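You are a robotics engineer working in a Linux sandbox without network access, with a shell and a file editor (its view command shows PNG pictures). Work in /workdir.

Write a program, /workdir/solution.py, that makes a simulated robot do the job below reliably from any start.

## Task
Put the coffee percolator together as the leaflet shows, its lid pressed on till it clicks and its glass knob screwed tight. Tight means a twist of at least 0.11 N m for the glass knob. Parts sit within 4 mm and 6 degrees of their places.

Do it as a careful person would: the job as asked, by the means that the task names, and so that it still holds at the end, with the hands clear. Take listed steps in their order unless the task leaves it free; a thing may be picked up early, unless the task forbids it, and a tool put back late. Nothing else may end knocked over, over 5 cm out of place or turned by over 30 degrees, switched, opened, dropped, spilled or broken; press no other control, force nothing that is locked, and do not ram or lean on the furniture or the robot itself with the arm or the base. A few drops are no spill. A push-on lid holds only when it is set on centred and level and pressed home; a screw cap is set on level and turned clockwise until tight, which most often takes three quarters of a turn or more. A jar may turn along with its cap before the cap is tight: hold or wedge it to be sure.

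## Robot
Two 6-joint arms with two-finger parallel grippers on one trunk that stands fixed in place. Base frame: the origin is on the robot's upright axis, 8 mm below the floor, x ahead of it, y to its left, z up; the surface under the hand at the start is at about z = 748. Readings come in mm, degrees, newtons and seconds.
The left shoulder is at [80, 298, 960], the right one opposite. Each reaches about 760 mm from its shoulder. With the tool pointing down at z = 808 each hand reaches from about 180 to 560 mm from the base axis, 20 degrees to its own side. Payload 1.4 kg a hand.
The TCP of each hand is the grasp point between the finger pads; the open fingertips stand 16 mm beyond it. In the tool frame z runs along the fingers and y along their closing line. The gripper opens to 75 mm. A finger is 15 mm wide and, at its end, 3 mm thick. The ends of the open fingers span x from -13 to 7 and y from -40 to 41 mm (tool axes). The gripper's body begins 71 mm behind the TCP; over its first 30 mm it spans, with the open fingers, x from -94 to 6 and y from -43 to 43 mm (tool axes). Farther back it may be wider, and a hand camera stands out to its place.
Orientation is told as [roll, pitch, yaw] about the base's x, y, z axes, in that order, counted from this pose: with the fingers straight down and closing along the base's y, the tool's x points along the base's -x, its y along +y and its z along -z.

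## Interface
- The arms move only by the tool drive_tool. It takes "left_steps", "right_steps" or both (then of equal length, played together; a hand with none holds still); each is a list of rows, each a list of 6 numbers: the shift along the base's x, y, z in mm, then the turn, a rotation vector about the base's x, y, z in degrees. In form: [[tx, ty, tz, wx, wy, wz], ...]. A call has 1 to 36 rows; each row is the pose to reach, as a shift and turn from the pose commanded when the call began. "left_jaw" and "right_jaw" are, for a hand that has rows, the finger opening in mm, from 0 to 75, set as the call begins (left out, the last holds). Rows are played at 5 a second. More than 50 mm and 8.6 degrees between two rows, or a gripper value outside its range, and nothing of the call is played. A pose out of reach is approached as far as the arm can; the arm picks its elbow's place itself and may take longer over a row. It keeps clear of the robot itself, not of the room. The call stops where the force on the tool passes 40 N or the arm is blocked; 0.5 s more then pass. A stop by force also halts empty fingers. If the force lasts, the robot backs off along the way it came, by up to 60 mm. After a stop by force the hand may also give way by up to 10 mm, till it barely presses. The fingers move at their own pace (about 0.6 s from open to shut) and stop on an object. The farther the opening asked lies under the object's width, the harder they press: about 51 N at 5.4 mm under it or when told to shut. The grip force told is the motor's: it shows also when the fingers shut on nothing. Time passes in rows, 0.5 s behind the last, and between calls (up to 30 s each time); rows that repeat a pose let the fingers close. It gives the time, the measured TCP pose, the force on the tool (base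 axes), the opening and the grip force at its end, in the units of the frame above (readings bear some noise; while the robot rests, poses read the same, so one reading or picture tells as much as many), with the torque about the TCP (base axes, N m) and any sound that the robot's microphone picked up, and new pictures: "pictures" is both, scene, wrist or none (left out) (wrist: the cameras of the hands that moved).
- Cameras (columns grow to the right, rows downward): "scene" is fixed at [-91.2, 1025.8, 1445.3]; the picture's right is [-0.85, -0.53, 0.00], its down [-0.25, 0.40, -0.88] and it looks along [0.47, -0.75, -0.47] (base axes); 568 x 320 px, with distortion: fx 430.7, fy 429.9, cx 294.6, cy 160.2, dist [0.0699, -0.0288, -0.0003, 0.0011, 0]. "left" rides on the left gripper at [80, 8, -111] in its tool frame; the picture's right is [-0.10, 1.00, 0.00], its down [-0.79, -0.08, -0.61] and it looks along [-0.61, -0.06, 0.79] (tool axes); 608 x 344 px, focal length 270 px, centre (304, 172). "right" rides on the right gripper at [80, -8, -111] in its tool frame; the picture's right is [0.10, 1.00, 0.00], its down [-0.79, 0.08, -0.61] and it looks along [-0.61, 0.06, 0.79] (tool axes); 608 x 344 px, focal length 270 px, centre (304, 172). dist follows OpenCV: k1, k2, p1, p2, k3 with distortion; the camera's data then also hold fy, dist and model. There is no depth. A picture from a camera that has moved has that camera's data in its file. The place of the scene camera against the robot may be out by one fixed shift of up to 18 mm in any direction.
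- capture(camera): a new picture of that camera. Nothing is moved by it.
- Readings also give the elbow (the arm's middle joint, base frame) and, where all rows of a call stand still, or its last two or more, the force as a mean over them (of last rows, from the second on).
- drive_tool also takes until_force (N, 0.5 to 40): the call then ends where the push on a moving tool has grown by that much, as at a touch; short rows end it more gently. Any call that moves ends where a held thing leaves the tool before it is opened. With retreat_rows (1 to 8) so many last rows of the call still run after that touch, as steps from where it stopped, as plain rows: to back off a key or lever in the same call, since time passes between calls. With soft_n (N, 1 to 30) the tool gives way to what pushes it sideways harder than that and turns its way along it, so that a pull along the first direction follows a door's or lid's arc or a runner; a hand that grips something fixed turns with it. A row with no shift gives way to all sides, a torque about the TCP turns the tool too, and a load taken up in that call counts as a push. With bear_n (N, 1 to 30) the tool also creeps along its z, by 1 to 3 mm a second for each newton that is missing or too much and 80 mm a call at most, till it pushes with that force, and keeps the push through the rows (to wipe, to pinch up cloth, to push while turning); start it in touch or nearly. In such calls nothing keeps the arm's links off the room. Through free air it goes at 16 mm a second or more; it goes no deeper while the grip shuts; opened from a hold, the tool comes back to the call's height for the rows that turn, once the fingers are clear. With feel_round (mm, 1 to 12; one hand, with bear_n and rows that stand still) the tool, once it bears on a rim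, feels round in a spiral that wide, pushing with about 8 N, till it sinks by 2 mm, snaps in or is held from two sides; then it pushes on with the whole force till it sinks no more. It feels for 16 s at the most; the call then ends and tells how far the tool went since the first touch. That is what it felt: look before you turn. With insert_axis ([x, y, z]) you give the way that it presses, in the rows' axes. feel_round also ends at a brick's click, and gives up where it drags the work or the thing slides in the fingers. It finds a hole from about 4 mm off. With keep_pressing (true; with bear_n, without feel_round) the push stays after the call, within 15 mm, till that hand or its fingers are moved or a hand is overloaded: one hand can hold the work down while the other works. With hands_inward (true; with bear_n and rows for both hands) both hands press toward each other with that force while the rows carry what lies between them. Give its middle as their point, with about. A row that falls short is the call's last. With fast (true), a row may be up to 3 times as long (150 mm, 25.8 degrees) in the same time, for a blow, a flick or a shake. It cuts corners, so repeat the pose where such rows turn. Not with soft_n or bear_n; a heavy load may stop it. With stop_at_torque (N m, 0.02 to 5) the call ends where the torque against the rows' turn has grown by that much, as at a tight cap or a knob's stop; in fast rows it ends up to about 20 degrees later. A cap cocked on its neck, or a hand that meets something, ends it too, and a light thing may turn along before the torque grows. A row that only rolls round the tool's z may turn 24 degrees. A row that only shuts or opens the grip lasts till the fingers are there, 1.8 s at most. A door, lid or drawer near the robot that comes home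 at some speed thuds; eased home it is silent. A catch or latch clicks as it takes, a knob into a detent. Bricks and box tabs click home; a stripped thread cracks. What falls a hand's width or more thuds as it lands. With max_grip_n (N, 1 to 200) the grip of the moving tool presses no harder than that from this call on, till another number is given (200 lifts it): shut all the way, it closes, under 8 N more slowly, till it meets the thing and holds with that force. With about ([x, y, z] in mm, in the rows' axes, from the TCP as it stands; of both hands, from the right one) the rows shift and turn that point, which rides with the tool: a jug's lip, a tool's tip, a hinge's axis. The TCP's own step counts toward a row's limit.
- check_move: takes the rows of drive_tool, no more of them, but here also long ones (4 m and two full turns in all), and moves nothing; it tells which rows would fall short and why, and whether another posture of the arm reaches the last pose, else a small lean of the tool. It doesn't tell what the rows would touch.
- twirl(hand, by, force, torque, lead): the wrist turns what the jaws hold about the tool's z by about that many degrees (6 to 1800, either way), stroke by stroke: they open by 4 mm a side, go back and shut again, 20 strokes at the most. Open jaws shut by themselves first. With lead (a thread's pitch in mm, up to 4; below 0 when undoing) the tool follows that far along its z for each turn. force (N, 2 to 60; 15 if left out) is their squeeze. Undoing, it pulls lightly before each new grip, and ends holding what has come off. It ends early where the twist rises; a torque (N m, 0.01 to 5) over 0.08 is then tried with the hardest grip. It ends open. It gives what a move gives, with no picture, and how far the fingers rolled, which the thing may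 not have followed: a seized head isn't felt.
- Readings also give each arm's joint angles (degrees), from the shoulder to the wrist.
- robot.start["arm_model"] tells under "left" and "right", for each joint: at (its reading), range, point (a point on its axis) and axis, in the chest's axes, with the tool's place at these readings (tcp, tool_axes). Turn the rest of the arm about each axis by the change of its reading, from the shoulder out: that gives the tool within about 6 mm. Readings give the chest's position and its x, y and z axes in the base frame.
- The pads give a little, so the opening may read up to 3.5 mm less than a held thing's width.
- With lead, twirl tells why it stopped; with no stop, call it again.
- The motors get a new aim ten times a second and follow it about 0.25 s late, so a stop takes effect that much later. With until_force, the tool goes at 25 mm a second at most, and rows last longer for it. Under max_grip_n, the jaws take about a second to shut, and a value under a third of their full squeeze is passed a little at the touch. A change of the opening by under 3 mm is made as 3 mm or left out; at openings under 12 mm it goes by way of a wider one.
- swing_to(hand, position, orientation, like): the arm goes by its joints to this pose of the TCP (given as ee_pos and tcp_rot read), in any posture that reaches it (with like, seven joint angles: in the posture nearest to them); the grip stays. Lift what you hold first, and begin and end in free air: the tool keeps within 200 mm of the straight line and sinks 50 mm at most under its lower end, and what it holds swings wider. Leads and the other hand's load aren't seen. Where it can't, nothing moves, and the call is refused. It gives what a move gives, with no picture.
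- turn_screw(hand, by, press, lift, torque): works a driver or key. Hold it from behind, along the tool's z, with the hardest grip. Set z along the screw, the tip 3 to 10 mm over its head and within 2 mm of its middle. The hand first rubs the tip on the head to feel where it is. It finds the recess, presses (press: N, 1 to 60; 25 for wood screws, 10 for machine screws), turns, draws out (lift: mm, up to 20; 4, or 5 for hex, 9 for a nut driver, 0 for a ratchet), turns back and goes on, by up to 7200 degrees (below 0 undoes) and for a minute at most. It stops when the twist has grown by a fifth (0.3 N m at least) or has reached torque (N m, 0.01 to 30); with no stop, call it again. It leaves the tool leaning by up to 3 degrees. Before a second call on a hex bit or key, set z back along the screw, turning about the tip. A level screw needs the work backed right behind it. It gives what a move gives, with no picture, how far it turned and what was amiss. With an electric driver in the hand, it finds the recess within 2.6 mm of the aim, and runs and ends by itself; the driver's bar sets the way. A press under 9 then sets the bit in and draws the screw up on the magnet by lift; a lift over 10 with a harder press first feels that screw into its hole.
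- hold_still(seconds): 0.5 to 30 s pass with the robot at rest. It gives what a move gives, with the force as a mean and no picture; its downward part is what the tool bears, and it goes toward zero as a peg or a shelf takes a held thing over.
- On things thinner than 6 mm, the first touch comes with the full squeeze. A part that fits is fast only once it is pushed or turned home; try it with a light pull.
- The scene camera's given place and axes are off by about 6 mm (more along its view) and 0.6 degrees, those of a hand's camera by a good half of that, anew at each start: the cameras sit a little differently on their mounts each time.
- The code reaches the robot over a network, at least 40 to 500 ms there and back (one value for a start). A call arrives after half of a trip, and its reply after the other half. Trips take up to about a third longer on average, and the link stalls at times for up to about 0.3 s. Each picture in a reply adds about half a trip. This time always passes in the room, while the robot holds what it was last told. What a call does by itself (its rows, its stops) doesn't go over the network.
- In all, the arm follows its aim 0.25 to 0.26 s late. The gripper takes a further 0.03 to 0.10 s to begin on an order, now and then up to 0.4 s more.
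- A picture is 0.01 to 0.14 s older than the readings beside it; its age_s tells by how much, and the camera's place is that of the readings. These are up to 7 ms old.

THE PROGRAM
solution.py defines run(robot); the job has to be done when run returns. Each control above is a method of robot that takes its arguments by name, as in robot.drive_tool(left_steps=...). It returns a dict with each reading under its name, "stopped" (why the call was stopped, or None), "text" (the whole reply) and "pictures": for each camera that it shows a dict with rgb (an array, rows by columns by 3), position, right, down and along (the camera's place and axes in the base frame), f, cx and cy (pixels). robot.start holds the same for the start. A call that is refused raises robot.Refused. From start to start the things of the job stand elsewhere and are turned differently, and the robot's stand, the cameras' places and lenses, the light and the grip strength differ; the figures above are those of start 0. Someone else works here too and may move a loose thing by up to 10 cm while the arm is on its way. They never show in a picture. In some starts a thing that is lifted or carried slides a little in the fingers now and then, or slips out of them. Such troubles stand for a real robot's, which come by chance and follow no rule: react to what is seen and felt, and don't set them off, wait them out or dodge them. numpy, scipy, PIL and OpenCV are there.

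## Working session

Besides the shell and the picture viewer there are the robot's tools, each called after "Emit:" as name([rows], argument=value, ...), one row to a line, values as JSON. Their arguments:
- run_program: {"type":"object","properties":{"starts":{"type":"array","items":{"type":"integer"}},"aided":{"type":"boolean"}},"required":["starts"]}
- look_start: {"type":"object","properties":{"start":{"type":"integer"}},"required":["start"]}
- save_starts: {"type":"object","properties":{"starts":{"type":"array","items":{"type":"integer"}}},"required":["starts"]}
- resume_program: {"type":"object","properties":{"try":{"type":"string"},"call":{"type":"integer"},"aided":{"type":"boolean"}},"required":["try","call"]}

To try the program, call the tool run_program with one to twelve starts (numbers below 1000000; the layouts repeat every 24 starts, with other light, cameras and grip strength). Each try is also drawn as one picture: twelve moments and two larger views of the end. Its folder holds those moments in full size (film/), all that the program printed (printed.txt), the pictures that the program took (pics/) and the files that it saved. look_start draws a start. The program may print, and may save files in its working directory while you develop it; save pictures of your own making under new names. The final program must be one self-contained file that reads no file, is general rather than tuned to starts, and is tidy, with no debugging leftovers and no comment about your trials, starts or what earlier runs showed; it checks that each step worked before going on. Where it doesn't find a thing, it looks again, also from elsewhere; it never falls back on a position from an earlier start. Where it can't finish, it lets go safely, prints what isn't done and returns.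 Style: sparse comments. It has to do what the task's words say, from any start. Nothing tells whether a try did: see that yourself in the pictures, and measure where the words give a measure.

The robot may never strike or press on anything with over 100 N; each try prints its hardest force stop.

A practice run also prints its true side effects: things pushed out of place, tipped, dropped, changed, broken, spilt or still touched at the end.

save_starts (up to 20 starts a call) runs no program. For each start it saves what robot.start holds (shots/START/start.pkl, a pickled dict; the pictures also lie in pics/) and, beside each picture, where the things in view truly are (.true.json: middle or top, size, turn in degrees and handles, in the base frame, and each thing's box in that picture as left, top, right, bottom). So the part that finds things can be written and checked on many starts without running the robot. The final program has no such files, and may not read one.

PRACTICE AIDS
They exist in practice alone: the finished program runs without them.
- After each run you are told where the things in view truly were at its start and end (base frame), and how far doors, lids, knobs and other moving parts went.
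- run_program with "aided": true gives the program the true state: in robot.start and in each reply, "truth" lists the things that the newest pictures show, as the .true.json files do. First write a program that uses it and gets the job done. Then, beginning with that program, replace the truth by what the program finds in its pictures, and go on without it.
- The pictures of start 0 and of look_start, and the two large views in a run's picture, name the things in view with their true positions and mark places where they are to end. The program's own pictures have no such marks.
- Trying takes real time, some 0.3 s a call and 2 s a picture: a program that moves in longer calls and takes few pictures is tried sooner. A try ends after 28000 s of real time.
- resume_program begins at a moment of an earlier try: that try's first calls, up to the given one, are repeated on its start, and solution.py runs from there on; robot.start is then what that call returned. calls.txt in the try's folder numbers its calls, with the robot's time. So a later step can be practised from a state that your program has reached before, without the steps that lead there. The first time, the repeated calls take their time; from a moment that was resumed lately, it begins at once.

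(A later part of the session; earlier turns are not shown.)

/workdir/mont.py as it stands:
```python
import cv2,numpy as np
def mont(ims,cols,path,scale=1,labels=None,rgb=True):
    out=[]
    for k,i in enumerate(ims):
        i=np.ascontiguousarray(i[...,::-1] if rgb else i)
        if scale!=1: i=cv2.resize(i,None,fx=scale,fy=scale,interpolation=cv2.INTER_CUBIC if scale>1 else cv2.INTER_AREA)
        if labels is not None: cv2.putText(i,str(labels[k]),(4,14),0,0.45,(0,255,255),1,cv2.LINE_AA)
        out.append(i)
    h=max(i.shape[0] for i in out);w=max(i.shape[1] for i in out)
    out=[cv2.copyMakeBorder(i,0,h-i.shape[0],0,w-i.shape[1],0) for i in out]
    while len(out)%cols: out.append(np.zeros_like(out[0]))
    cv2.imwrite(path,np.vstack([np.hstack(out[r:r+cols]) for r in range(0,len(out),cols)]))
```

```bash
cd /workdir; cat mod/60_job.py
```

```text
# ---------------------------------------------------------------- handling things on the table

SURVEY = ((-35, 250, 1005, 5, 0), (-38, 400, 1005, 15, 0), (-5, 400, 1005, 15, 0), (-20, 440, 990, 20, -20))
SEARCH_ORDER = (POT, LID, FILTER, RING, BASKET, PLATE, STEM, KNOB, SPRING)
POT_WEIGHT = 4.5
SAG = 2 * UP


def homes(arm):
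    return [tool_pose(arm.root + 220 * direction(angle * arm.side) + 1000 * UP, angle * arm.side, 8) for angle in (12, 42, 72)]


def loosely(X, shape):
    """A part where the lowered hand expects to see it."""
    slack = (2.3, 3, 3, 10, 0.3, 1) if tilt(X) > 45 else (3, 3, 2.3, 0.3, 0.3, 1)
    return Thing(shape, shifted(X, SAG), slack, False, shape.height / 2)


class Hold:
    """A part between the shut fingers. Z is its pose in the tool frame."""

    def __init__(self, arm, thing, tool, height):
        self.arm, self.shape, self.height, self.taken_at = arm, thing.shape, height, arm.tool
        seen = inv(tool) @ thing.X
        x, y, z = apply(seen, height * UP)
        aside = np.sign(y) * HANDLING[self.shape].wall
        self.Z = pose((x, aside, z), (0, np.arctan2(seen[0, 2], seen[2, 2]) / RAD, 0)) @ pose(-height * UP)
        self.as_taken = self.Z
        self.slack = (2, 0.6, 3, 0.6, 1.5, 1) if self.shape is SPRING else (3, 0.6, 3, 0.6, 4, 1)

    @property
    def foot(self):
        return self.Z[:3, 3]

    @property
    def support(self):
        return (self.foot, POT_WEIGHT * UP) if self.shape is POT else None

    @property
    def firm(self):
        return 2 < self.arm.opening < HANDLING[self.shape].width + 3

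    @property
    def rising(self):
        """How the shoulder alone moves the part, for each mm of height."""
        lever = self.arm.levers(self.arm.q, self.foot)[:3, 1]
        return lever / lever[2]

    def correct(self, excess):
        """The part seems this much higher than it is, so it lies elsewhere on the camera's line of sight."""
        ray = unit(self.foot - self.arm.mount[:3, 3])
        slope = self.arm.tool[2, :3] @ ray
        self.Z = self.as_taken = shifted(self.Z, -ray * excess * slope / (slope ** 2 + 0.05))
        self.slack = (0.5, *self.slack[1:])

    def tool_for(self, foot, turn=0, lean=0):
        return pose(foot, (0, 0, bearing(foot - self.arm.root) + turn)) @ pose(turn=(0, -lean, 0)) @ inv(self.Z)


class Worker:
    def __init__(self, robot):
        self.body = Body(robot)
        self.arms = [Arm(name, self.body) for name in ("left", "right")]
        self.scene = Scene(self.arms)
        self.hold = None

    def other(self, arm):
        return self.arms[arm is self.arms[0]]

    def look(self, arm):
        view = View(self.body.call("capture", camera=arm.name), arm, self.other(arm))
        log('view', arm.name, self.body.reply, [(a.errors.copy(), a.mount, a.table_tint) for a in self.arms], self.scene.table)  # DEV
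        return view

    def bulk(self, arm, jaw=None):
        points = hand_points(round(max(arm.opening, jaw or 0)))
        if self.hold and self.hold.arm is arm:
            points = np.vstack([points, apply(self.hold.Z, self.hold.shape.hull)])
        return points

    def make_room(self, arm, poses, jaw=None):
        other, needed = self.other(arm), space_taken(arm, self.bulk(arm, jaw), arm.tool, *poses)
        gaps = [hands_gap(space_taken(other, self.bulk(other), X), needed) for X in (other.tool, *homes(other))]
        if gaps[0] < ARMS_APART:
            self.park(other, np.minimum(gaps[1:], ARMS_APART + 10).argmax())

    def leave_pot(self, arm):
        pot = self.scene.things.get(POT)
        if pot and norm((arm.tool[:3, 3] - pot.foot)[:2]) < 40:
            rise = self.scene.posts_of(POT, pot.foot)[:, 3].max() + 15 - apply(arm.tool, self.bulk(arm))[:, 2].min()
            goals = [shifted(arm.tool, by * UP) for by in np.arange(rise, 0, -8)]
            if goals := [goal for goal in goals if arm.joints_for(goal) is not None]:
                arm.move(goals[0], step=12, free=False)

    def travel(self, arm, goal, jaw=None, then=(), right_of_way=True):
        if distance(arm.tool, goal) > 12:
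            self.leave_pot(arm)
            poses = route(self.scene, arm, arm.tool, goal, self.bulk(arm, jaw))[1]
            if right_of_way:
                self.make_room(arm, [*poses, *then], jaw)
            arm.move(*poses, jaw=jaw)

    def park(self, arm, aside=0):
        self.travel(arm, homes(arm)[aside], right_of_way=False)

    def far_hand_last(self):
        return sorted(self.arms, key=lambda arm: -arm.side * arm.tool[1, 3])

    def survey(self, wanted, swing=0):
        """Looks over the table with both hands, finds the wanted things and, from them, the arms' errors."""
        scene, views = self.scene, []
        for arm in self.far_hand_last():
            self.park(arm)
        for arm in self.arms:
            arm.move(tool_pose((290, 300 * arm.side, 1000), 0, 4), jaw=75)
            own = [self.look(arm)]
            for angle, away, height, pitch, aside in SURVEY:
                place = arm.root + away * direction((angle + swing) * arm.side) + height * UP
                arm.move(tool_pose(place, (angle + swing + aside) * arm.side, pitch), jaw=0)
                own.append(self.look(arm))
            arm.move(homes(arm)[0], jaw=40)
            own.append(self.look(arm))
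            if not scene.sightings:
                fit_mount(own)
                for view in own:
                    view.update()
                fit_table_tint(own, scene.table)
            views += own
        fresh = not scene.sightings
        for _ in range(2 * fresh):
            scene.calibrate(views)
        known, scene.things = scene.things, {}
        for shape in SEARCH_ORDER:
            if shape in wanted and (found := scene.find(views, shape)):
                scene.sightings = [s for s in scene.sightings if not (fresh and s.thing.shape is shape)]
                scene.learn(found, views)
        scene.things = {**known, **scene.things}
        if POT not in scene.things:
            raise Setback("the pot was not found")
        scene.find_handle(views)
        scene.map_table(views)
        say('table', scene.table, 'handle', scene.handle, truth(self, POT))  # DEV

    def check_upright(self, view, spring):
        scene, others = self.scene, self.scene.others(SPRING)
        on_side = pose((-10, 0, 7), (0, 90, 0))
        lying = [loosely(pose(spring.foot, angle * UP) @ on_side, SPRING) for angle in range(0, 180, 30)]
        score, best = max(((seek([view], thing, others), thing) for thing in lying), key=first)
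        say(' lying', score, seek([view], loosely(spring.X, SPRING), others), bearing(best.X[:3, 2]), truth(self, SPRING))  # DEV
        if score > max(seek([view], loosely(spring.X, SPRING), others), 0.13) + 0.06:
            scene.things[SPRING] = Thing(SPRING, shifted(best.X, (scene.table + 7 - best.middle[2]) * UP))
            raise Fallen("the spring lies on its side")

    def close_in(self, shape, grasp, jaw):
        """Brings the fingers to a part on the table by sight. Returns the part and the tool's pose as seen."""
        scene, arm, noted = self.scene, grasp.arm, self.scene.things[shape]
        say(shape.name, arm.name, 'cost', grasp.cost, 'pitch', PITCHES[grasp.pitch], 'h', grasp.height, 't', self.body.reply['clock'])  # DEV
        self.travel(arm, grasp.X @ BACK, jaw, then=[grasp.X])
        thing, earlier = loosely(noted.X, shape), []
        for step in range(5):
            views = [*earlier, self.look(arm)]
            if shape is SPRING and not step and not noted.fallen:
                self.check_upright(views[0], noted)
            found = fit(views, [thing], scene.table, scene.others(shape), slack=0.7) if step else []
            if quality(found[-1:], thing) < 0.45:
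                views, earlier = views[-1:], views[-1:] * (shape is not SPRING)
                thing = replace(thing)
                seek(views, thing, scene.others(shape))
                found = fit(views, [thing], scene.table, scene.others(shape), slack=0.7)
            goal = within_reach(arm, shifted(grasp.X, thing.middle - noted.middle) @ inv(motion(views[-1].station.fix)))
            error = apply(goal, FINGERTIP) - apply(arm.tool, FINGERTIP)
            show(views[-1], [thing], 'pick')  # DEV
            say(' pick', qs(found), thing.foot - noted.foot, error)  # DEV
            if quality(found[-1:], thing) < 0.45:
                scene.things.pop(shape)
                raise Setback(f"the {shape.name} is not where it was")
            if abs(error).max() < 1.5 or step == 4:
                return thing, views[-1].tool
            if step == 0:
                arm.move(shifted(goal @ pose((0, 0, -30)), 4 * UP), within_reach(arm, shifted(goal, 4 * UP)), step=15)
            arm.nudge(goal, FINGERTIP, (1.2, 1.2, 1, 1.5, 1.5, 5))

    def lift(self, arm, thing, tool, height, by):
        arm.grip(0, HANDLING[thing.shape].force)
        self.hold = Hold(arm, thing, tool, height)
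        say(' grip', arm.opening, self.body.reply[arm.name + '_grasp_force'])  # DEV
        if self.hold.firm:
            arm.move(shifted(arm.tool, by), step=8, push=self.hold.support, free=False)
        if not self.hold.firm:
            raise Setback(f"the fingers missed the {thing.shape.name}")
        return self.hold

    def take(self, shape, grasp):
        thing, tool = self.close_in(shape, grasp, HANDLING[shape].width + 22)
        self.scene.things.pop(shape)
        if thing.fallen:
            thing = Thing(shape, tool @ grasp.upright)
        return self.lift(grasp.arm, thing, tool, grasp.height, 14 * UP + 3 * direction(bearing(grasp.arm.root - thing.foot)))

    def let_go(self, gap=12):
        arm, shape = self.hold.arm, self.hold.shape
        self.hold = None
        arm.play([arm.q])
        arm.grip(HANDLING[shape].width + gap)

    def set_down(self, tool):
        hold = self.hold
        hold.arm.move(shifted(tool, 3 * UP), step=6, push=hold.support, free=False)
        hold.arm.move(shifted(tool, -1.5 * UP), step=3, free=False)
        foot = apply(hold.arm.tool, hold.foot)
        self.let_go(22)
        self.scene.things[hold.shape] = Thing(hold.shape, pose((*foot[:2], self.scene.table)))
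        hold.arm.move(hold.arm.tool @ BACK, step=15)

    def confirm(self, arm, shape):
        scene, views = self.scene, [self.look(arm)]
        thing = Thing(shape, scene.things[shape].X, (7, 7, 2, 0.3, 0.3, 1), False)
        seek(views, thing, scene.others(shape))
        found = fit(views, [thing], scene.table, scene.others(shape), slack=0.3)
        show(views[-1], [thing], 'confirm')  # DEV
        say(' confirm', qs(found), thing.foot - scene.things[shape].foot, truth(self, shape))  # DEV
        if quality(found, thing) < 0.5:
            raise Setback(f"the {shape.name} did not end up where it was put")
        scene.things[shape] = Thing(shape, pose((*thing.foot[:2], scene.table)))

    def pull_in(self, shape, grasp):
        arm = grasp.arm
        self.close_in(shape, grasp, 0)
        arm.play([arm.q + arm.lead_for(arm.q, FINGERTIP, -force * UP) for force in (2, 4, 6, 6)])
        show(self.look(arm), [], 'touch'); say(self.body.reply[arm.name + '_ft_force'], apply(arm.tool, FINGERTIP), truth(self, shape))  # DEV
        arm.move(shifted(arm.tool, grasp.pull), step=6, push=(FINGERTIP, 2 * unit(grasp.pull) - 5 * UP))
        show(self.look(arm), [], 'pulled'); say(self.body.reply[arm.name + '_ft_force'], apply(arm.tool, FINGERTIP), truth(self, shape))  # DEV
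        arm.move(arm.tool @ BACK, step=15)
        self.scene.things[shape].X = shifted(self.scene.things[shape].X, grasp.pull)
        self.confirm(arm, shape)

    def carry(self, outlook, hold):
        arm, shape = hold.arm, hold.shape
        _, poses, turn = stand_for(outlook, arm.tool, hold)
        if poses is None:
            raise Setback(f"there is no room for the {shape.name}")
        say(' stand', _, (poses[-1] @ hold.Z)[:3, 3], turn, len(poses))  # DEV
        self.make_room(arm, poses)
        arm.move(*poses, step=25, push=hold.support)
        self.scene.handle += turn * (shape is POT)
        self.set_down(shifted(poses[-1], -14 * UP))
        if shape is SPRING:  # It is too small for one picture to tell its distance.
            self.survey([shape])
        else:
            self.confirm(arm, shape)

    def rearrange(self, shape, gain):
        """Stands a thing elsewhere if that makes the rest of the job easier by at least this much."""
        scene, thing = self.scene, self.scene.things[shape]
        effort, grasp = best_grasp(grasps(scene, shape, thing.foot), shape, scene.posts([shape]))
        if grasp is None:
            return False
        if grasp.pull is not None:
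            self.pull_in(shape, grasp)
            return True
        outlook, hold = Outlook(scene, shape), Hold(grasp.arm, thing, grasp.X, grasp.height)
        now = outlook.cost(thing.foot)
        say('rearrange?', shape.name, now, effort)  # DEV
        if now < gain or now < gain + effort / 2 + stand_for(outlook, shifted(grasp.X, 14 * UP), hold)[0]:
            return False
        self.carry(outlook, self.take(shape, grasp))
        return True

    def stand_up(self, spring):
        scene, options = self.scene, fallen_grasps(self.scene, spring)
        grasp = best_grasp(options, SPRING, scene.posts([SPRING]))[1]
        if grasp is not None:
            self.carry(Outlook(scene, SPRING), self.take(SPRING, grasp))
        elif not self.clear_way(SPRING, options):
            raise Setback("the fallen spring is out of reach")

    def clear_way(self, shape, options):
        """Moves aside one part that is in the way of the best grasp."""
        scene = self.scene
        grasp = best_grasp(options, shape, scene.posts([shape, *PARTS]))[1]
        return grasp is not None and any(
            gap_to(grasp.points, scene.posts_of(other.shape, other.foot)) < 10 and self.rearrange(other.shape, 20)
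            for other in scene.others(shape) if other.shape is not POT)

    def fetch(self, shape):
        scene = self.scene
        for _ in range(9):
            if scene.things[shape].fallen:
                self.stand_up(scene.things[shape])
                continue
            options = grasps(scene, shape, scene.things[shape].foot)
            cost, grasp = best_grasp(options, shape, scene.posts([shape]), scene.things[POT].foot)
            with suppress(Fallen):
                if cost < RELAY_COST + 15 or not (self.clear_way(shape, options) or self.rearrange(shape, 20)):
                    if grasp is None:
                        break
                    return self.take(shape, grasp)
        raise Setback(f"the {shape.name} is out of reach")

    def free_hands(self):
        """Puts back what is held, and leaves the hand open."""
        hold = self.hold
        if hold is None:
            return
        pot = self.scene.things.get(POT)
        in_pot = [pot is not None and norm((X[:3, 3] - pot.foot)[:2]) < 40 for X in (hold.taken_at, hold.arm.tool)]
        if hold.firm and not in_pot[0]:
            self.travel(hold.arm, shifted(hold.taken_at, 14 * UP))
            self.set_down(hold.taken_at)
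        else:
            self.let_go()
```

```bash
cd /workdir; cat mod/70_assemble.py
```

```text
# ---------------------------------------------------------------- putting it together

LID_LEAN = 5.0
TIGHT = 0.18
TRIAL_SHIFTS = np.array([(0, 0), (0, 0), (1, 0), (-1, 0), (0, 1), (0, -1), (2, 0), (-2, 0), (0, 2), (0, -2)])


class Assembler(Worker):
    def __init__(self, robot):
        super().__init__(robot)
        self.done, self.fetched = [], set()
        self.axis = np.zeros(3)
        self.tube = np.zeros(3)
        self.clicked = False

    @property
    def pot_foot(self):
        return self.scene.things[POT].foot

    def watch(self, arm, *poses):
        """Posts the other hand where it sees the pot from the side while this one works through the poses."""
        helper, busy = self.other(arm), space_taken(arm, self.bulk(arm, 60), *poses)
        pitch = 40 if self.hold and self.hold.shape is SPRING else 27
        post = lookout(self.scene, helper, self.pot_foot + POT_HEIGHT * UP, busy, bearing(self.pot_foot - arm.root), pitch)
        self.travel(helper, post, 75, right_of_way=False)

    def see_pot(self, arm, cover=()):
        """Pictures from both hands, brought into line by the pot, and the pot where this arm's readings put it."""
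        views, pots = [self.look(arm), self.look(self.other(arm))], []
        for view in views:
            pot = Thing(CLOSED_POT if LID in self.done else POT, pose(self.pot_foot), (3, 3, 2, 0.4, 0.4, 1), False, POT_HEIGHT)
            if view.arm is not arm or len(view.outline(pot, cover)[0]) > 90:
                seek([view], pot, cover)
                if quality(fit([view], [pot], 0, cover, slack=0.01), pot) < 0.4:
                    show(view, [pot], 'nopot')  # DEV
                    raise Setback("the pot is not where it was")
                pots.append(pot)
        views[0].station.slack = (0.01,) * 6
        views[1].shift(pots[0].top - pots[-1].top)
        self.scene.things[POT] = Thing(POT, pose((*(pots[0].top + pots[-1].top)[:2] / 2, self.scene.table)))
        return views, pots[0]

    def see_held(self):
        """The pot and the held part, which may have slid in the fingers."""
        hold = self.hold
        held = Thing(hold.shape, hold.arm.tool @ hold.Z, hold.slack, False, hold.height + 4)
        slid = replace(held, slack=np.multiply(hold.slack, (2, 1, 4, 1, 3, 1)))
        held.expected = hold.arm.tool @ hold.as_taken
        views, pot = self.see_pot(hold.arm, [held])
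        seek(views, held, [pot])
        found = fit(views, [pot, held], 0)
        if quality(found, held) < 0.5:
            seek(views, slid, [pot])
            if quality(fit(views, [pot, slid], 0), slid) > quality(found, held) + 0.12:
                held, hold.as_taken = slid, inv(views[0].tool) @ slid.X
            found = fit(views, [pot, held], 0)
        report(self, 'held', views, pot, held, found)  # DEV
        if not hold.firm or quality(found, held) < 0.35:
            raise Setback(f"the {hold.shape.name} has slipped")
        hold.Z = inv(views[0].tool) @ held.X
        return pot, held

    def see_seated(self, arm, shape, height=0):
        """The pot, the part in or on it, and the stem."""
        axis = self.axis * (HANDLING[shape].meets == STEM_TIP or shape is STEM)
        seat = pose(axis + max(height, HANDLING[shape].sits) * UP)
        views, pot = self.see_pot(arm, [Thing(shape, shifted(seat, self.pot_foot))])
        stem = Thing(STEM, pot.X @ pose(self.axis + HANDLING[STEM].sits * UP), (3, 3, 0.7, 0.2, 0.2, 1), False, STEM.height)
        below = [Thing(other, pot.X @ pose(self.axis + HANDLING[other].sits * UP)) for other in self.done[1:]]
        results, lean = [], 250 / shape.radius
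        for rise, slack in ((0, (2, 2, 2, 1, 1, 1)), *((rise, (2, 2, 5, lean, lean, 1)) for rise in range(5, 45, 12))):
            part = stem if shape is STEM else Thing(shape, shifted(pot.X @ seat, rise * UP), slack, False, shape.height / 2)
            others = [pot] if shape is STEM else [pot, stem, *below]
            seek(views, part, others)
            found = fit(views, [part], 0, others, slack=0.01)
            results.append((quality(found, part) * (apply(inv(pot.X), part.foot)[2] > HANDLING[shape].sits - 4.5), part))
            report(self, 'seat', views, pot, part, found)  # DEV
            if results[-1][0] > 0.6:
                break
        match, part = max(results, key=first)
        if match < 0.45:
            raise Setback(f"the {shape.name} is not to be seen in its place")
        if shape in (BASKET, FILTER, PLATE):
            seek(views, stem, [pot, part, *below])
            found = fit(views, [stem], 0, [pot, part, *below], slack=0.01)
            report(self, 'stem', views, pot, stem, found)  # DEV
        self.axis = apply(inv(pot.X), stem.top) * (1, 1, 0)
        if shape is BASKET:
            self.tube = apply(inv(pot.X), part.top) * (1, 1, 0)
        return pot, part, stem

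    def look_in(self):
        """Brings the better placed hand over the pot, as upright as it can be, and returns its arm."""
        foot = self.pot_foot
        arm = min(self.arms, key=lambda arm: max(norm((foot - arm.root)[:2]), 500) + norm(foot - arm.tool[:3, 3]) / 100)
        poses = pose(foot + (self.scene.crown_top + 35) * UP, (0, 0, bearing(foot - arm.root))) @ UPRIGHT_GRASPS
        X = poses[np.argmin(strain(arm, poses) + PITCHES / 2)]
        self.travel(arm, X)
        self.watch(arm, X, shifted(X, -70 * UP))
        arm.grip(60)
        return arm

    def straddle(self, arm, place, opening):
        X = grasp_pose(place, bearing(place - arm.root), tilt(arm.tool @ DOWNWARD))
        arm.grip(opening)
        arm.move(X, step=12)
        arm.nudge(X, FINGERTIP, (0.8, 0.8, 1.2, 1, 1, 6))

    def retake(self, arm, thing, height, lift):
        """Grips a part again that is in or on the pot."""
        handling, aside = HANDLING[thing.shape], direction(bearing(thing.foot - arm.root) + 90)
        self.straddle(arm, apply(thing.X, height * UP) + handling.wall * aside, handling.width + 16)
        return self.lift(arm, thing, arm.tool, height, lift * UP)

    def tamp_ring(self, arm, pot, ring):
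        """Pushes a wedged ring down with the fingertips, as near to its high side as the neck allows."""
        out = direction(bearing(pot.foot - arm.root))
        ahead = max(-out @ unit(ring.X[:3, 2] * (1, 1, 0)), -0.5)
        place = apply(pot.X, (HANDLING[RING].sits + RING.height + 24) * UP) + 18.5 * ahead * out
        self.straddle(arm, place, 34 * np.sqrt(1 - ahead ** 2))
        arm.move(shifted(arm.tool, -25 * UP), step=5, free=False)
        say(' tamp', ahead); [show(self.look(a), [], 'tamp') for a in self.arms]  # DEV

    def align(self, aim, gap=6.0, lean=0.0):
        """Holds the part's foot that far over a point of the pot, on the line along which the shoulder lowers it."""
        hold, arm = self.hold, self.hold.arm
        for _ in range(6):
            pot, held = self.see_held()
            rising = hold.rising
            goal = hold.tool_for(apply(pot.X, aim) + gap * rising, lean=lean)
            error, askew = apply(goal, hold.foot) - held.foot, twist(goal @ inv(arm.tool))[3:5]
            if norm(error - error[2] * rising) < 0.75 and abs(error[2]) < 2.5 and norm(askew) < 2:
                break
            if norm(error) > 12:
                arm.move(goal, step=10)
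            arm.nudge(goal, hold.foot, (0.45, 0.45, 2, 1.2, 1.2, 8))
        return pot, gap - error[2]

    def dip(self, depth):
        """Lowers the part by the shoulder alone, so that no other joint slips."""
        arm = self.hold.arm
        turn = -depth / arm.levers(arm.q, self.hold.foot)[2, 1]
        arm.follow(arm.q + np.outer((1 / 3, 2 / 3, 1), turn * (JOINTS == 1)), free=False)

    def engage(self, aim, depth):
        """Slips the held part over a tip in the pot, and makes sure that it went on by this depth."""
        hold = self.hold
        axes = direction(bearing(self.pot_foot - hold.arm.root) + np.array([0, 90]))
        for shift in TRIAL_SHIFTS * ((2.7, 0.8) if hold.shape is SPRING else (1.2, 1.2)):
            gap = self.align(aim + shift @ axes, 4 + depth / 2)[1]
            self.dip(gap + depth + 5)
            pot, held = self.see_held()
            excess = apply(inv(pot.X), held.foot)[2] - aim[2]
            if excess < -depth:
                return pot
            if hold.shape is SPRING:
                hold.correct(excess)
            self.dip(-8)
        raise Setback(f"the {hold.shape.name} does not go on")

    def put_stem(self, hold):
        pot = self.see_held()[0]
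        above, inside = (hold.tool_for(apply(pot.X, height * UP)) for height in (160, 9))
        hold.arm.move(above, inside, step=15)
        self.stand_stem(self.see_pot(hold.arm)[1], np.zeros(3))

    def stand_stem(self, pot, aim):
        hold = self.hold
        hold.arm.nudge(hold.tool_for(pot.top + aim + (4 - POT_HEIGHT) * UP + 4 * hold.rising), hold.foot, (0.5, 0.5, 2, 1, 1, 8))
        self.dip(6)
        self.axis = np.zeros(3)

    def thread(self, hold):
        if hold.shape is FILTER:
            self.align(self.axis + STEM_TIP * UP)
            self.dip(12)
            pot = self.engage(self.tube + TUBE_TOP * UP, 3)
        else:
            pot = self.engage(self.axis + STEM_TIP * UP, 8 if hold.shape is SPRING else 3.5)
        self.fetched.add(hold.shape)
        hold.arm.move(hold.tool_for(apply(pot.X, self.axis + HANDLING[hold.shape].let_go * UP)), step=6, free=False)

    def ease_off(self, force):
        arm = self.hold.arm
        arm.play([arm.q + arm.lead_for(arm.q, FINGERTIP, -force * share * UP) for share in (0.6, 0.3, 0)])

    def put_lid(self, hold):
        """Dips the near side of the skirt in first, draws it against the wall, levels the lid and presses."""
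        arm, out = hold.arm, direction(bearing(self.pot_foot - hold.arm.root))
        pot, gap = self.align(2.5 * out + POT_HEIGHT * UP, 10, LID_LEAN)
        self.body.heard = ""
        self.dip(gap + 3)
        steps = [hold.tool_for(apply(pot.X, height * UP), lean=lean) for height, lean in ((146, 4), (142, 0))]
        arm.move(*steps, step=4, push=(hold.foot, -1.2 * out - 3 * UP))
        q, hold.taken_at = arm.q, arm.tool
        for force in (10, 16, 22, 28, 34):
            arm.play([q + arm.lead_for(q, FINGERTIP, -(force - less) * UP) for less in (4, 2, 0, 0)])
            say(' press', force, self.body.reply[arm.name + '_ft_force'], self.body.heard)  # DEV
            if "snap" in self.body.heard or "click" in self.body.heard:
                self.clicked = True
                break
        self.ease_off(force)

    def put_ring(self, hold):
        self.engage(HANDLING[hold.shape].meets * UP, 1.5)

    def put_knob(self, hold):
        self.dip(self.align(HANDLING[hold.shape].meets * UP, 5)[1] + 7)

    def put_in(self, hold):
        arm, handling = hold.arm, HANDLING[hold.shape]
        above, inside = (hold.tool_for(self.pot_foot + height * UP) for height in (self.scene.crown_top + 25, handling.let_go))
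        self.travel(arm, above, then=[inside])
        self.watch(arm, above, inside)
        checkpoint(self, 'over pot')  # DEV
        {STEM: self.put_stem, LID: self.put_lid, RING: self.put_ring, KNOB: self.put_knob}.get(hold.shape, self.thread)(hold)
        self.scene.crown_top = max(self.scene.crown_top, handling.let_go + hold.shape.height + 2)
        if hold.shape is not KNOB:
            self.let_go()

    def settle(self, shape):
        """Checks that the part sits in its place and the stem in the middle, and mends what doesn't."""
        if shape is SPRING:  # It lies too deep to be seen, but the basket's height tells that it is there.
            shape = STEM
        handling, aim = HANDLING[shape], np.zeros(3)
        for attempt in range(6):
            arm = self.look_in()
            pot, part, stem = self.see_seated(arm, shape)
            seat = inv(pot.X) @ part.X
            amiss = seat[2, 3] > handling.sits + 3 or tilt(seat) > (7 if shape is RING else 4)
            if amiss and shape is RING and norm(seat[:2, 3]) < 7:
                self.tamp_ring(arm, pot, part)
            elif amiss or (shape is LID and not self.clicked):
                self.put_in(self.retake(arm, part, handling.grips[0], 8))
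            elif handling.sits < HANDLING[LID].sits and norm(self.axis) > (1.5 if shape is STEM else 2.3) + 0.15 * attempt:
                aim = (aim - 0.6 * self.axis) * (attempt > 0)
                self.retake(arm, stem, 144, 5)
                self.stand_stem(pot, aim)
                self.let_go()
            else:
                return
        raise Setback(f"the {shape.name} does not sit right")

    def twist_knob(self, angle, force=6):
        """Turns the held knob clockwise about its own axis while pressing on it. Returns the torque that is read."""
        hold, arm = self.hold, self.hold.arm
        axis = pose(apply(arm.tool, hold.foot))
        poses = [axis @ pose(turn=-turn * UP) @ inv(axis) @ arm.tool for turn in np.linspace(0, angle, 3 + angle // 5)]
        aims = arm.led(np.array([arm.q, *(q for X in poses[1:] if (q := arm.joints_for(X)) is not None)]))[0]
        aims = [arm.q, *aims, aims[-1], aims[-1]]
        arm.play([q + arm.lead_for(q, hold.foot, -min(force, 14 + 14 * row) * UP) for row, q in enumerate(aims)])
        say(' twist', angle, force, self.body.reply[arm.name + '_wrist_torque'], self.body.reply[arm.name + '_ft_force'])  # DEV
        return arm.torque

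    def tighten(self, enough):
        """Twists a little further, bearing down ever harder so that the pot doesn't turn along."""
        for force in (16, 22, 28):
            torque = self.twist_knob(6, force)
            self.ease_off(force)
            if torque > enough:
                return True
        return False

    def screw_tight(self):
        hold, arm = self.hold, self.hold.arm
        hold.taken_at, foot = arm.tool, apply(arm.tool, hold.foot)
        turns = [turn for turn in range(45, -46, -15) if abs(turn) < 20 or strain(arm, hold.tool_for(foot, turn)) < 10]
        self.watch(arm, *(hold.tool_for(foot, turn) for turn in turns))
        pot, knob = self.see_held()
        now, torques, stiff = 0, [], False
        for _ in range(1100 // (turns[0] - turns[-1])):
            height = apply(inv(pot.X), knob.foot)[2]
            for turn in [turn for turn in turns if turn < now and (height < HANDLING[KNOB].sits + 2.5 or turn in (0, turns[-1]))]:
                if not stiff:
                    torques.append(self.twist_knob(now - turn))
                elif self.tighten(np.median(torques) + TIGHT):
                    self.let_go(17)
                    return
                now, stiff = turn, not stiff and torques[-1] > np.median(torques) + TIGHT / 2
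            self.let_go(17)
            foot = apply(arm.tool, hold.foot)
            turns = [turn for turn in turns if turn < 20 or arm.joints_for(hold.tool_for(foot, turn)) is not None]
            now = turns[0]
            arm.move(*(hold.tool_for(foot, turn) for turn in turns[-2::-1]), step=100)
            pot, knob, _ = self.see_seated(arm, KNOB, height)
            arm.nudge(hold.tool_for(knob.foot + 1.5 * UP, now), hold.foot, (1, 1, 1.5, 2, 2, 8))
            arm.grip(0, HANDLING[KNOB].force)
            self.hold = hold
        raise Setback("the knob does not get tight")

    def fit_part(self, shape):
        if shape in self.scene.things:
            hold = self.fetch(shape)
            if shape is not SPRING:
                self.fetched.add(shape)
            self.put_in(hold)
        elif self.hold:  # DEV
            self.put_in(self.hold)  # DEV
        if shape not in self.fetched:
            raise Setback(f"the {shape.name} was not found")
        if shape is KNOB:
            if self.hold is None:
                arm = self.look_in()
                self.retake(arm, self.see_seated(arm, KNOB)[1], HANDLING[KNOB].grips[0], 0)
            self.screw_tight()
        checkpoint(self, 'settle')  # DEV
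        self.settle(shape)

    def stand_pot(self):
        if not self.rearrange(POT, 12) and self.clear_way(POT, grasps(self.scene, POT, self.pot_foot)):
            self.rearrange(POT, 12)

    def assemble(self):
        for shape in (POT, *PARTS):
            if shape in self.done or shape is POT and self.fetched: continue  # DEV
            for attempt, swing in enumerate((0, 0, -14, 12, -7)):
                try:
                    if attempt or not self.scene.things:
                        self.free_hands()
                        self.survey([shape for shape in SEARCH_ORDER if shape not in self.done], swing)
                    checkpoint(self, shape.name)  # DEV
                    if shape is POT:
                        self.stand_pot()
                    else:
                        self.fit_part(shape)
                        self.done.append(shape)
                    break
                except (Setback, np.linalg.LinAlgError) as trouble:
                    print(f"Setback: {trouble}")
                    say('SETBACK', trouble)  # DEV
            else:
                return

    def withdraw(self):
        for _ in range(2):
            with suppress(Setback):
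                self.free_hands()
        for arm in self.far_hand_last():
            with suppress(Setback):
                if self.hold:
                    self.let_go()
                self.park(arm)


def run(robot):
    assembler = Assembler(robot)
    assembler.assemble()
    assembler.withdraw()
    missing = [shape.name for shape in PARTS if shape not in assembler.done]
    print("Not fitted: " + ", ".join(missing) if missing else "The percolator is assembled.")
    finish(assembler)  # DEV
```

```bash
cd /workdir; cat dev/raw.py; cat L; cat dev/head.py; cat build.sh final.sh; cat runs/044_start243/printed.txt; ls runs/044_start243/pics | tr '\n' ' '
```

```text
import sys,glob,cv2;sys.path.insert(0,'/workdir')
from mont import mont
d='/workdir/runs/'+sys.argv[1]
F=[]
for a in sys.argv[2].split(','):
    b=a.split('-');F+=[f for i in range(int(b[0]),int(b[-1])+1) for f in glob.glob(d+'/pics/%03d_*.png'%i)]
ims=[cv2.resize(cv2.imread(f)[::-1,::-1][120:270,224:384],None,fx=2,fy=2,interpolation=cv2.INTER_CUBIC) for f in F]
mont(ims,min(4,len(ims)),'/workdir/pics/m.png',1,[f.split('/')[-1][:-4] for f in F],False)
#!/bin/sh
grep -v "  find" /workdir/runs/$1/log.txt | sed -e 's/  */ /g' -e 's/\[ /[/g' -e 's/, /,/g' -e 's/(0\./(./g' -e 's/),(/ /g' -e "s/'//g" | cut -c1-170
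import pickle as _pk
_F=open('log.pkl','wb');_T=open('log.txt','w')
np.set_printoptions(precision=2,suppress=True,linewidth=200)
def log(*a):
    _pk.dump(a,_F);_F.flush()
def say(*a):
    print(*[round(float(x),2) if isinstance(x,(float,np.floating)) else x for x in a],file=_T,flush=True)
_N={'percolator pot':POT,'pump stem':STEM,'stem spring':SPRING,'coffee basket':BASKET,'mesh filter':FILTER,'spreader plate':PLATE,'percolator lid':LID,'seal ring':RING,'glass knob':KNOB}
def true_rel(job,shape):
    T={_N[t['name']]:t for t in job.body.reply.get('truth') or [] if t['name'] in _N}
    if POT not in T or shape not in T: return ''
    f=lambda t:np.r_[t['centre'][:2],t['foot_top_z'][0]]
    return 'T%s t%s'%((f(T[shape])-f(T[POT])+13.3*direction(T[POT]['yaw'])).round(1),T[shape]['tilt'])
_K=[0]
def show(v,things,tag):
    import os
    os.makedirs('my',exist_ok=True);scale=2
    im=cv2.resize((255*(v.rgb/255)**.8).astype('u1'),None,fx=scale,fy=scale,interpolation=cv2.INTER_CUBIC)
    for t in things:
        Z=inv(v.X)@t.X;eye=inv(Z)[:3,3];P,_=t.shape.edges(eye,4*norm(eye)/v.f);x=apply(Z,P);uv=v.project(x);ok=v.clear[v.index(uv)]&(x[:,2]>20)
        for o in things:
            if o is not t: I=inv(o.X)@t.X;ok&=~o.shape.hides(apply(I,P),apply(I,eye))
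        for q in (uv[ok]+.5)*scale-.5: cv2.circle(im,tuple(np.round(q*4).astype(int)),2,(0,255,0),-1,cv2.LINE_AA,2)
    _K[0]+=1;cv2.imwrite('my/%03d_%s_%s.jpg'%(_K[0],tag,v.arm.name[0]),im[::-1,::-1,::-1])
    print('#%d'%_K[0],end='',file=_T)
_C=[0]
def called(control,r):
    _C[0]+=1
    t=r['text']
    if r.get('stopped'): say('  !stopped',_C[0],r['stopped'])
    for line in t.split('\n'):
        if any(w in line.lower() for w in ('sound','click','thud','crack','heard','approached')): say('  !',_C[0],line[:300])
class _P(_pk.Pickler):
    def persistent_id(s,o):
        if isinstance(o,Body): return 'BODY'
        if isinstance(o,Shape) or isinstance(o,type):
            for k,v in globals().items():
                if v is o and k.isidentifier() and k!='Rotation': return k
def checkpoint(job,tag):
    with open('ck_%d.pkl'%_C[0],'wb') as f: _P(f).dump(job)
    say('== ck',_C[0],tag,job.body.reply['clock'])
def restore(robot,path):
    body=Body(robot)
    class U(_pk.Unpickler):
        def persistent_load(s,k): return body if k=='BODY' else globals()[k]
    _C[0]=int(path.split('_')[-1][:-4])
    return U(open(path,'rb')).load()
def truth(job,shape):
    for t in job.body.reply.get('truth') or []:
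        if _N.get(t['name']) is shape: return t['centre'],t['foot_top_z'],'yaw',t['yaw'],'tilt',t['tilt']

def qs(found): return [(round(float(s.quality),2),s.count) for s in found]
def report(job,tag,views,pot,part,found):
    for v in views: show(v,[pot,part],tag)
    rel=inv(pot.X)@part.X
    say(' '+tag,part.shape.name[:4],rel[:3,3].round(1),'t%.1f'%tilt(rel),qs(found),true_rel(job,part.shape),true_rel(job,STEM) if tag=='held' and part.shape in(SPRING,BASKET,FILTER,PLATE) else '')
def finish(job):
    say('END',[s.name for s in job.done],job.body.reply['clock'],_C[0])
_A=Assembler
Arm.adrift=False
def _make(robot):
    import os
    if robot.start['clock']>0:
        job=restore(robot,open('/workdir/resume.txt').read().strip())
        job.body.call('hold_still',seconds=.5);job.fetched=set(job.fetched)
        return job
    return _A(robot)
_run=run
def run(robot):
    global Assembler
    Assembler=_make
    try: _run(robot)
    except Exception:
        import traceback;say(traceback.format_exc());raise
cd /workdir; cat mod/*.py dev/head.py $1 > solution.py; python3 -m py_compile solution.py
cd /workdir; cat mod/*.py | grep -v '# DEV$' > solution.py; python3 -m py_compile solution.py
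Setback: the plate does not go on
Setback: the plate is not to be seen in its place
Setback: the plate is not to be seen in its place
Setback: the plate is not to be seen in its place
Setback: the plate is not to be seen in its place
Not fitted: plate, lid, seal ring, knob
000_left.json 000_left.png 000_right.json 000_right.png 000_scene.json 000_scene.png 007_left.json 007_left.png 010_left.json 010_left.png 012_left.json 012_left.png 015_left.json 015_left.png 017_left.json 017_left.png 020_left.json 020_left.png 022_right.json 022_right.png 025_right.json 025_right.png 027_right.json 027_right.png 030_right.json 030_right.png 032_right.json 032_right.png 035_right.json 035_right.png 038_right.json 038_right.png 043_right.json 043_right.png 045_right.json 045_right.png 057_right.json 057_right.png 059_left.json 059_left.png 067_left.json 067_left.png 075_left.json 075_left.png 076_right.json 076_right.png 079_left.json 079_left.png 080_right.json 080_right.png 096_right.json 096_right.png 097_left.json 097_left.png 099_right.json 099_right.png 105_right.json 105_right.png 107_right.json 107_right.png 113_right.json 113_right.png 114_left.json 114_left.png 125_right.json 125_right.png 126_left.json 126_left.png 128_right.json 128_right.png 129_left.json 129_left.png 131_right.json 131_right.png 132_left.json 132_left.png 142_right.json 142_right.png 143_left.json 143_left.png 145_left.json 145_left.png 151_left.json 151_left.png 158_left.json 158_left.png 159_right.json 159_right.png 164_left.json 164_left.png 165_right.json 165_right.png 170_left.json 170_left.png 171_right.json 171_right.png 173_left.json 173_left.png 174_right.json 174_right.png 184_right.json 184_right.png 185_left.json 185_left.png 189_left.json 189_left.png 192_left.json 192_left.png 198_left.json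 198_left.png 199_right.json 199_right.png 203_left.json 203_left.png 204_right.json 204_right.png 207_left.json 207_left.png 208_right.json 208_right.png 210_left.json 210_left.png 211_right.json 211_right.png 214_left.json 214_left.png 215_right.json 215_right.png 219_left.json 219_left.png 220_right.json 220_right.png 222_left.json 222_left.png 223_right.json 223_right.png 233_right.json 233_right.png 234_left.json 234_left.png 237_right.json 237_right.png 240_right.json 240_right.png 244_right.json 244_right.png 245_left.json 245_left.png 247_right.json 247_right.png 248_left.json 248_left.png 251_right.json 251_right.png 252_left.json 252_left.png 259_right.json 259_right.png 260_left.json 260_left.png 276_right.json 276_right.png 277_left.json 277_left.png 286_right.json 286_right.png 287_left.json 287_left.png 290_right.json 290_right.png 291_left.json 291_left.png 293_right.json 293_right.png 294_left.json 294_left.png 302_right.json 302_right.png 303_left.json 303_left.png 322_right.json 322_right.png 323_left.json 323_left.png 332_right.json 332_right.png 333_left.json 333_left.png 340_right.json 340_right.png 341_left.json 341_left.png 343_right.json 343_right.png 344_left.json 344_left.png 346_right.json 346_right.png 347_left.json 347_left.png 358_right.json 358_right.png 359_left.json 359_left.png 361_right.json 361_right.png 362_left.json 362_left.png 364_right.json 364_right.png 365_left.json 365_left.png 367_right.json 367_right.png 368_left.json 368_left.png 371_right.json 371_right.png 372_left.json 372_left.png 374_right.json 374_right.png 375_left.json 375_left.png 377_right.json 377_right.png 378_left.json 378_left.png 380_right.json 380_right.png 381_left.json 381_left.png 384_right.json 384_right.png 385_left.json 385_left.png 387_right.json 387_right.png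 388_left.json 388_left.png 395_right.json 395_right.png 396_left.json 396_left.png 398_right.json 398_right.png 399_left.json 399_left.png 401_right.json 401_right.png 402_left.json 402_left.png 410_right.json 410_right.png 411_left.json 411_left.png 419_right.json 419_right.png 420_left.json 420_left.png 424_right.json 424_right.png 425_left.json 425_left.png 427_right.json 427_right.png 428_left.json 428_left.png 430_right.json 430_right.png 431_left.json 431_left.png 434_right.json 434_right.png 435_left.json 435_left.png 437_right.json 437_right.png 438_left.json 438_left.png 441_right.json 441_right.png 442_left.json 442_left.png 444_right.json 444_right.png 445_left.json 445_left.png 447_right.json 447_right.png 448_left.json 448_left.png 451_right.json 451_right.png 452_left.json 452_left.png 456_right.json 456_right.png 457_left.json 457_left.png 461_right.json 461_right.png 462_left.json 462_left.png 464_right.json 464_right.png 465_left.json 465_left.png 468_right.json 468_right.png 469_left.json 469_left.png 472_right.json 472_right.png 473_left.json 473_left.png 475_right.json 475_right.png 476_left.json 476_left.png 478_right.json 478_right.png 479_left.json 479_left.png 482_right.json 482_right.png 483_left.json 483_left.png 486_right.json 486_right.png 487_left.json 487_left.png 489_right.json 489_right.png 490_left.json 490_left.png 492_right.json 492_right.png 493_left.json 493_left.png 505_right.json 505_right.png 506_left.json 506_left.png 508_right.json 508_right.png 509_left.json 509_left.png 511_right.json 511_right.png 512_left.json 512_left.png 516_right.json 516_right.png 517_left.json 517_left.png 519_right.json 519_right.png 520_left.json 520_left.png 522_right.json 522_right.png 523_left.json 523_left.png 527_right.json 527_right.png 528_left.json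 528_left.png 530_right.json 530_right.png 531_left.json 531_left.png 539_right.json 539_right.png 540_left.json 540_left.png 547_right.json 547_right.png 548_left.json 548_left.png 556_right.json 556_right.png 557_left.json 557_left.png 559_right.json 559_right.png 560_left.json 560_left.png 562_right.json 562_right.png 563_left.json 563_left.png 566_right.json 566_right.png 567_left.json 567_left.png 569_right.json 569_right.png 570_left.json 570_left.png 576_right.json 576_right.png 577_left.json 577_left.png 581_right.json 581_right.png 582_left.json 582_left.png 584_right.json 584_right.png 585_left.json 585_left.png 587_right.json 587_right.png 588_left.json 588_left.png 593_right.json 593_right.png 594_left.json 594_left.png 596_right.json 596_right.png 597_left.json 597_left.png 599_right.json 599_right.png 600_left.json 600_left.png 602_right.json 602_right.png 603_left.json 603_left.png 605_right.json 605_right.png 606_left.json 606_left.png 609_right.json 609_right.png 610_left.json 610_left.png 612_right.json 612_right.png 613_left.json 613_left.png 619_right.json 619_right.png 620_left.json 620_left.png 622_right.json 622_right.png 623_left.json 623_left.png 625_right.json 625_right.png 626_left.json 626_left.png 636_right.json 636_right.png 637_left.json 637_left.png 639_right.json 639_right.png 640_left.json 640_left.png 642_right.json 642_right.png 643_left.json 643_left.png 647_right.json 647_right.png 648_left.json 648_left.png 652_right.json 652_right.png 653_left.json 653_left.png 655_right.json 655_right.png 656_left.json 656_left.png 658_right.json 658_right.png 659_left.json 659_left.png 665_right.json 665_right.png 666_left.json 666_left.png 668_right.json 668_right.png 669_left.json 669_left.png 671_right.json 671_right.png 672_left.json 672_left.png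 678_right.json 678_right.png 679_left.json 679_left.png 681_right.json 681_right.png 682_left.json 682_left.png 684_right.json 684_right.png 685_left.json 685_left.png 693_left.json 693_left.png 695_left.json 695_left.png 697_left.json 697_left.png 699_left.json 699_left.png 701_left.json 701_left.png 703_left.json 703_left.png 705_right.json 705_right.png 707_right.json 707_right.png 709_right.json 709_right.png 711_right.json 711_right.png 713_right.json 713_right.png 715_right.json 715_right.png 720_right.json 720_right.png 721_left.json 721_left.png 725_left.json 725_left.png 727_left.json 727_left.png 729_left.json 729_left.png 731_left.json 731_left.png 733_left.json 733_left.png 735_left.json 735_left.png 737_right.json 737_right.png 739_right.json 739_right.png 741_right.json 741_right.png 743_right.json 743_right.png 745_right.json 745_right.png 748_right.json 748_right.png 752_right.json 752_right.png 753_left.json 753_left.png 757_left.json 757_left.png 759_left.json 759_left.png 761_left.json 761_left.png 763_left.json 763_left.png 765_left.json 765_left.png 767_left.json 767_left.png 769_right.json 769_right.png 771_right.json 771_right.png 773_right.json 773_right.png 776_right.json 776_right.png 778_right.json 778_right.png 780_right.json 780_right.png 784_right.json 784_right.png 785_left.json 785_left.png 789_left.json 789_left.png 791_left.json 791_left.png 793_left.json 793_left.png 795_left.json 795_left.png 797_left.json 797_left.png 799_left.json 799_left.png 801_right.json 801_right.png 804_right.json 804_right.png 806_right.json 806_right.png 808_right.json 808_right.png 810_right.json 810_right.png 812_right.json 812_right.png 816_right.json 816_right.png 817_left.json 817_left.png 
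```

```bash
cd /workdir; python3 dev/raw.py 044_start243 233-234,244-245,251-252,259-260,276-277,286-287,290-294
```

```text
(no output)
```

View /workdir/pics/m.png

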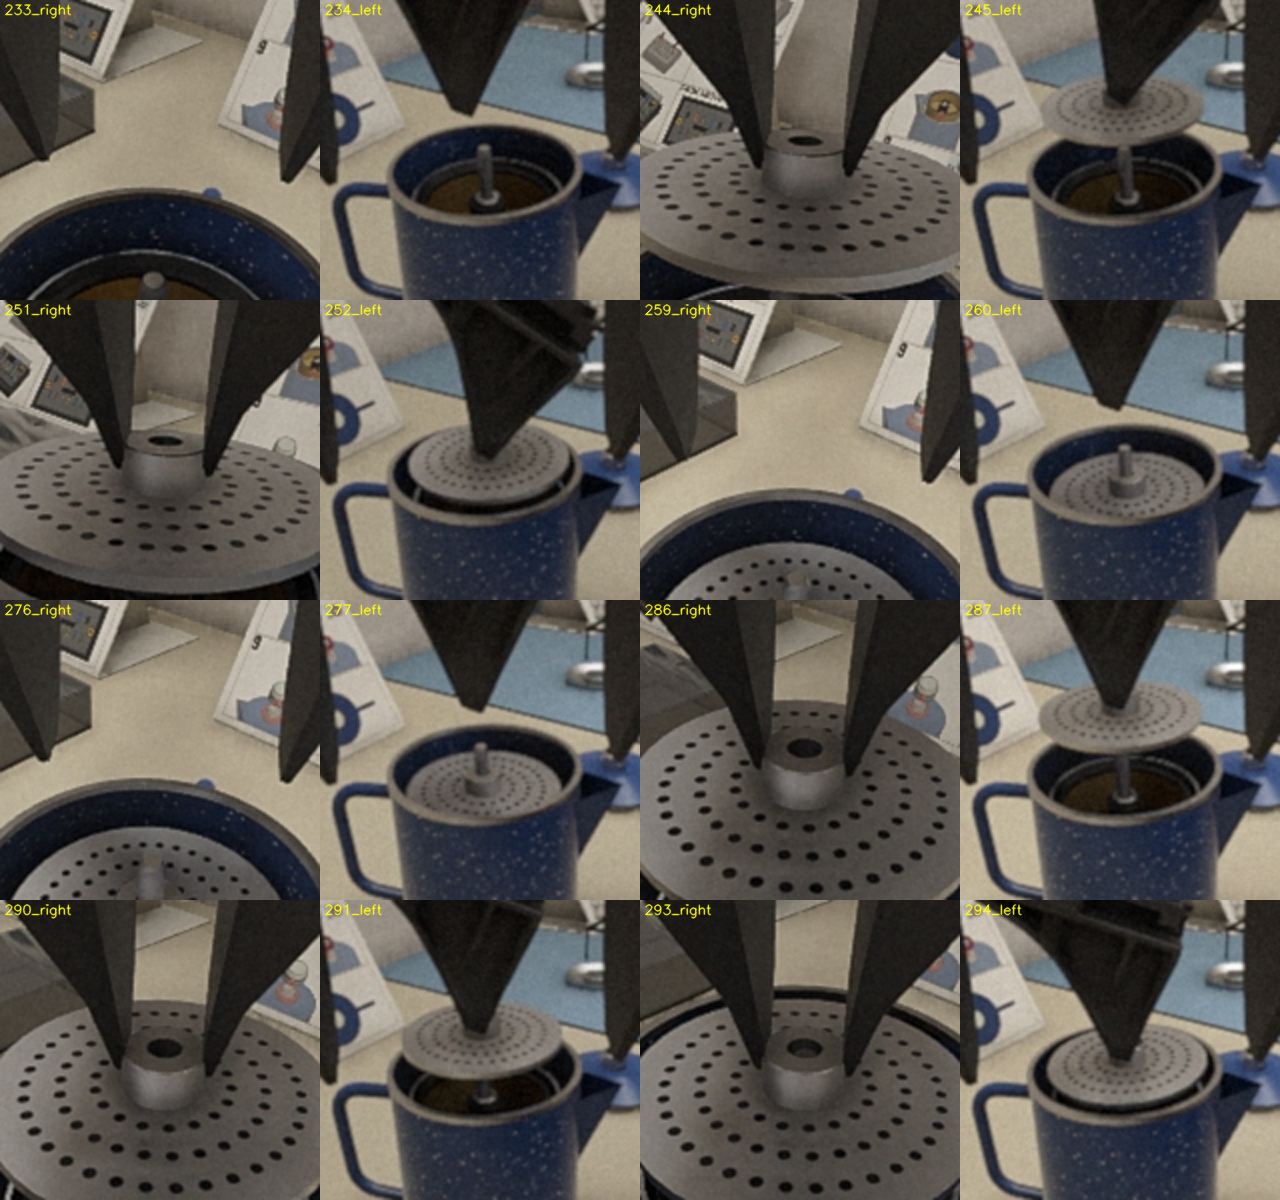

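```bash
cd /workdir; python3 dev/raw.py 044_start243 302-303,322-323,332-333,340-344,358-359,364-365,374-375
```

```text
(no output)
```

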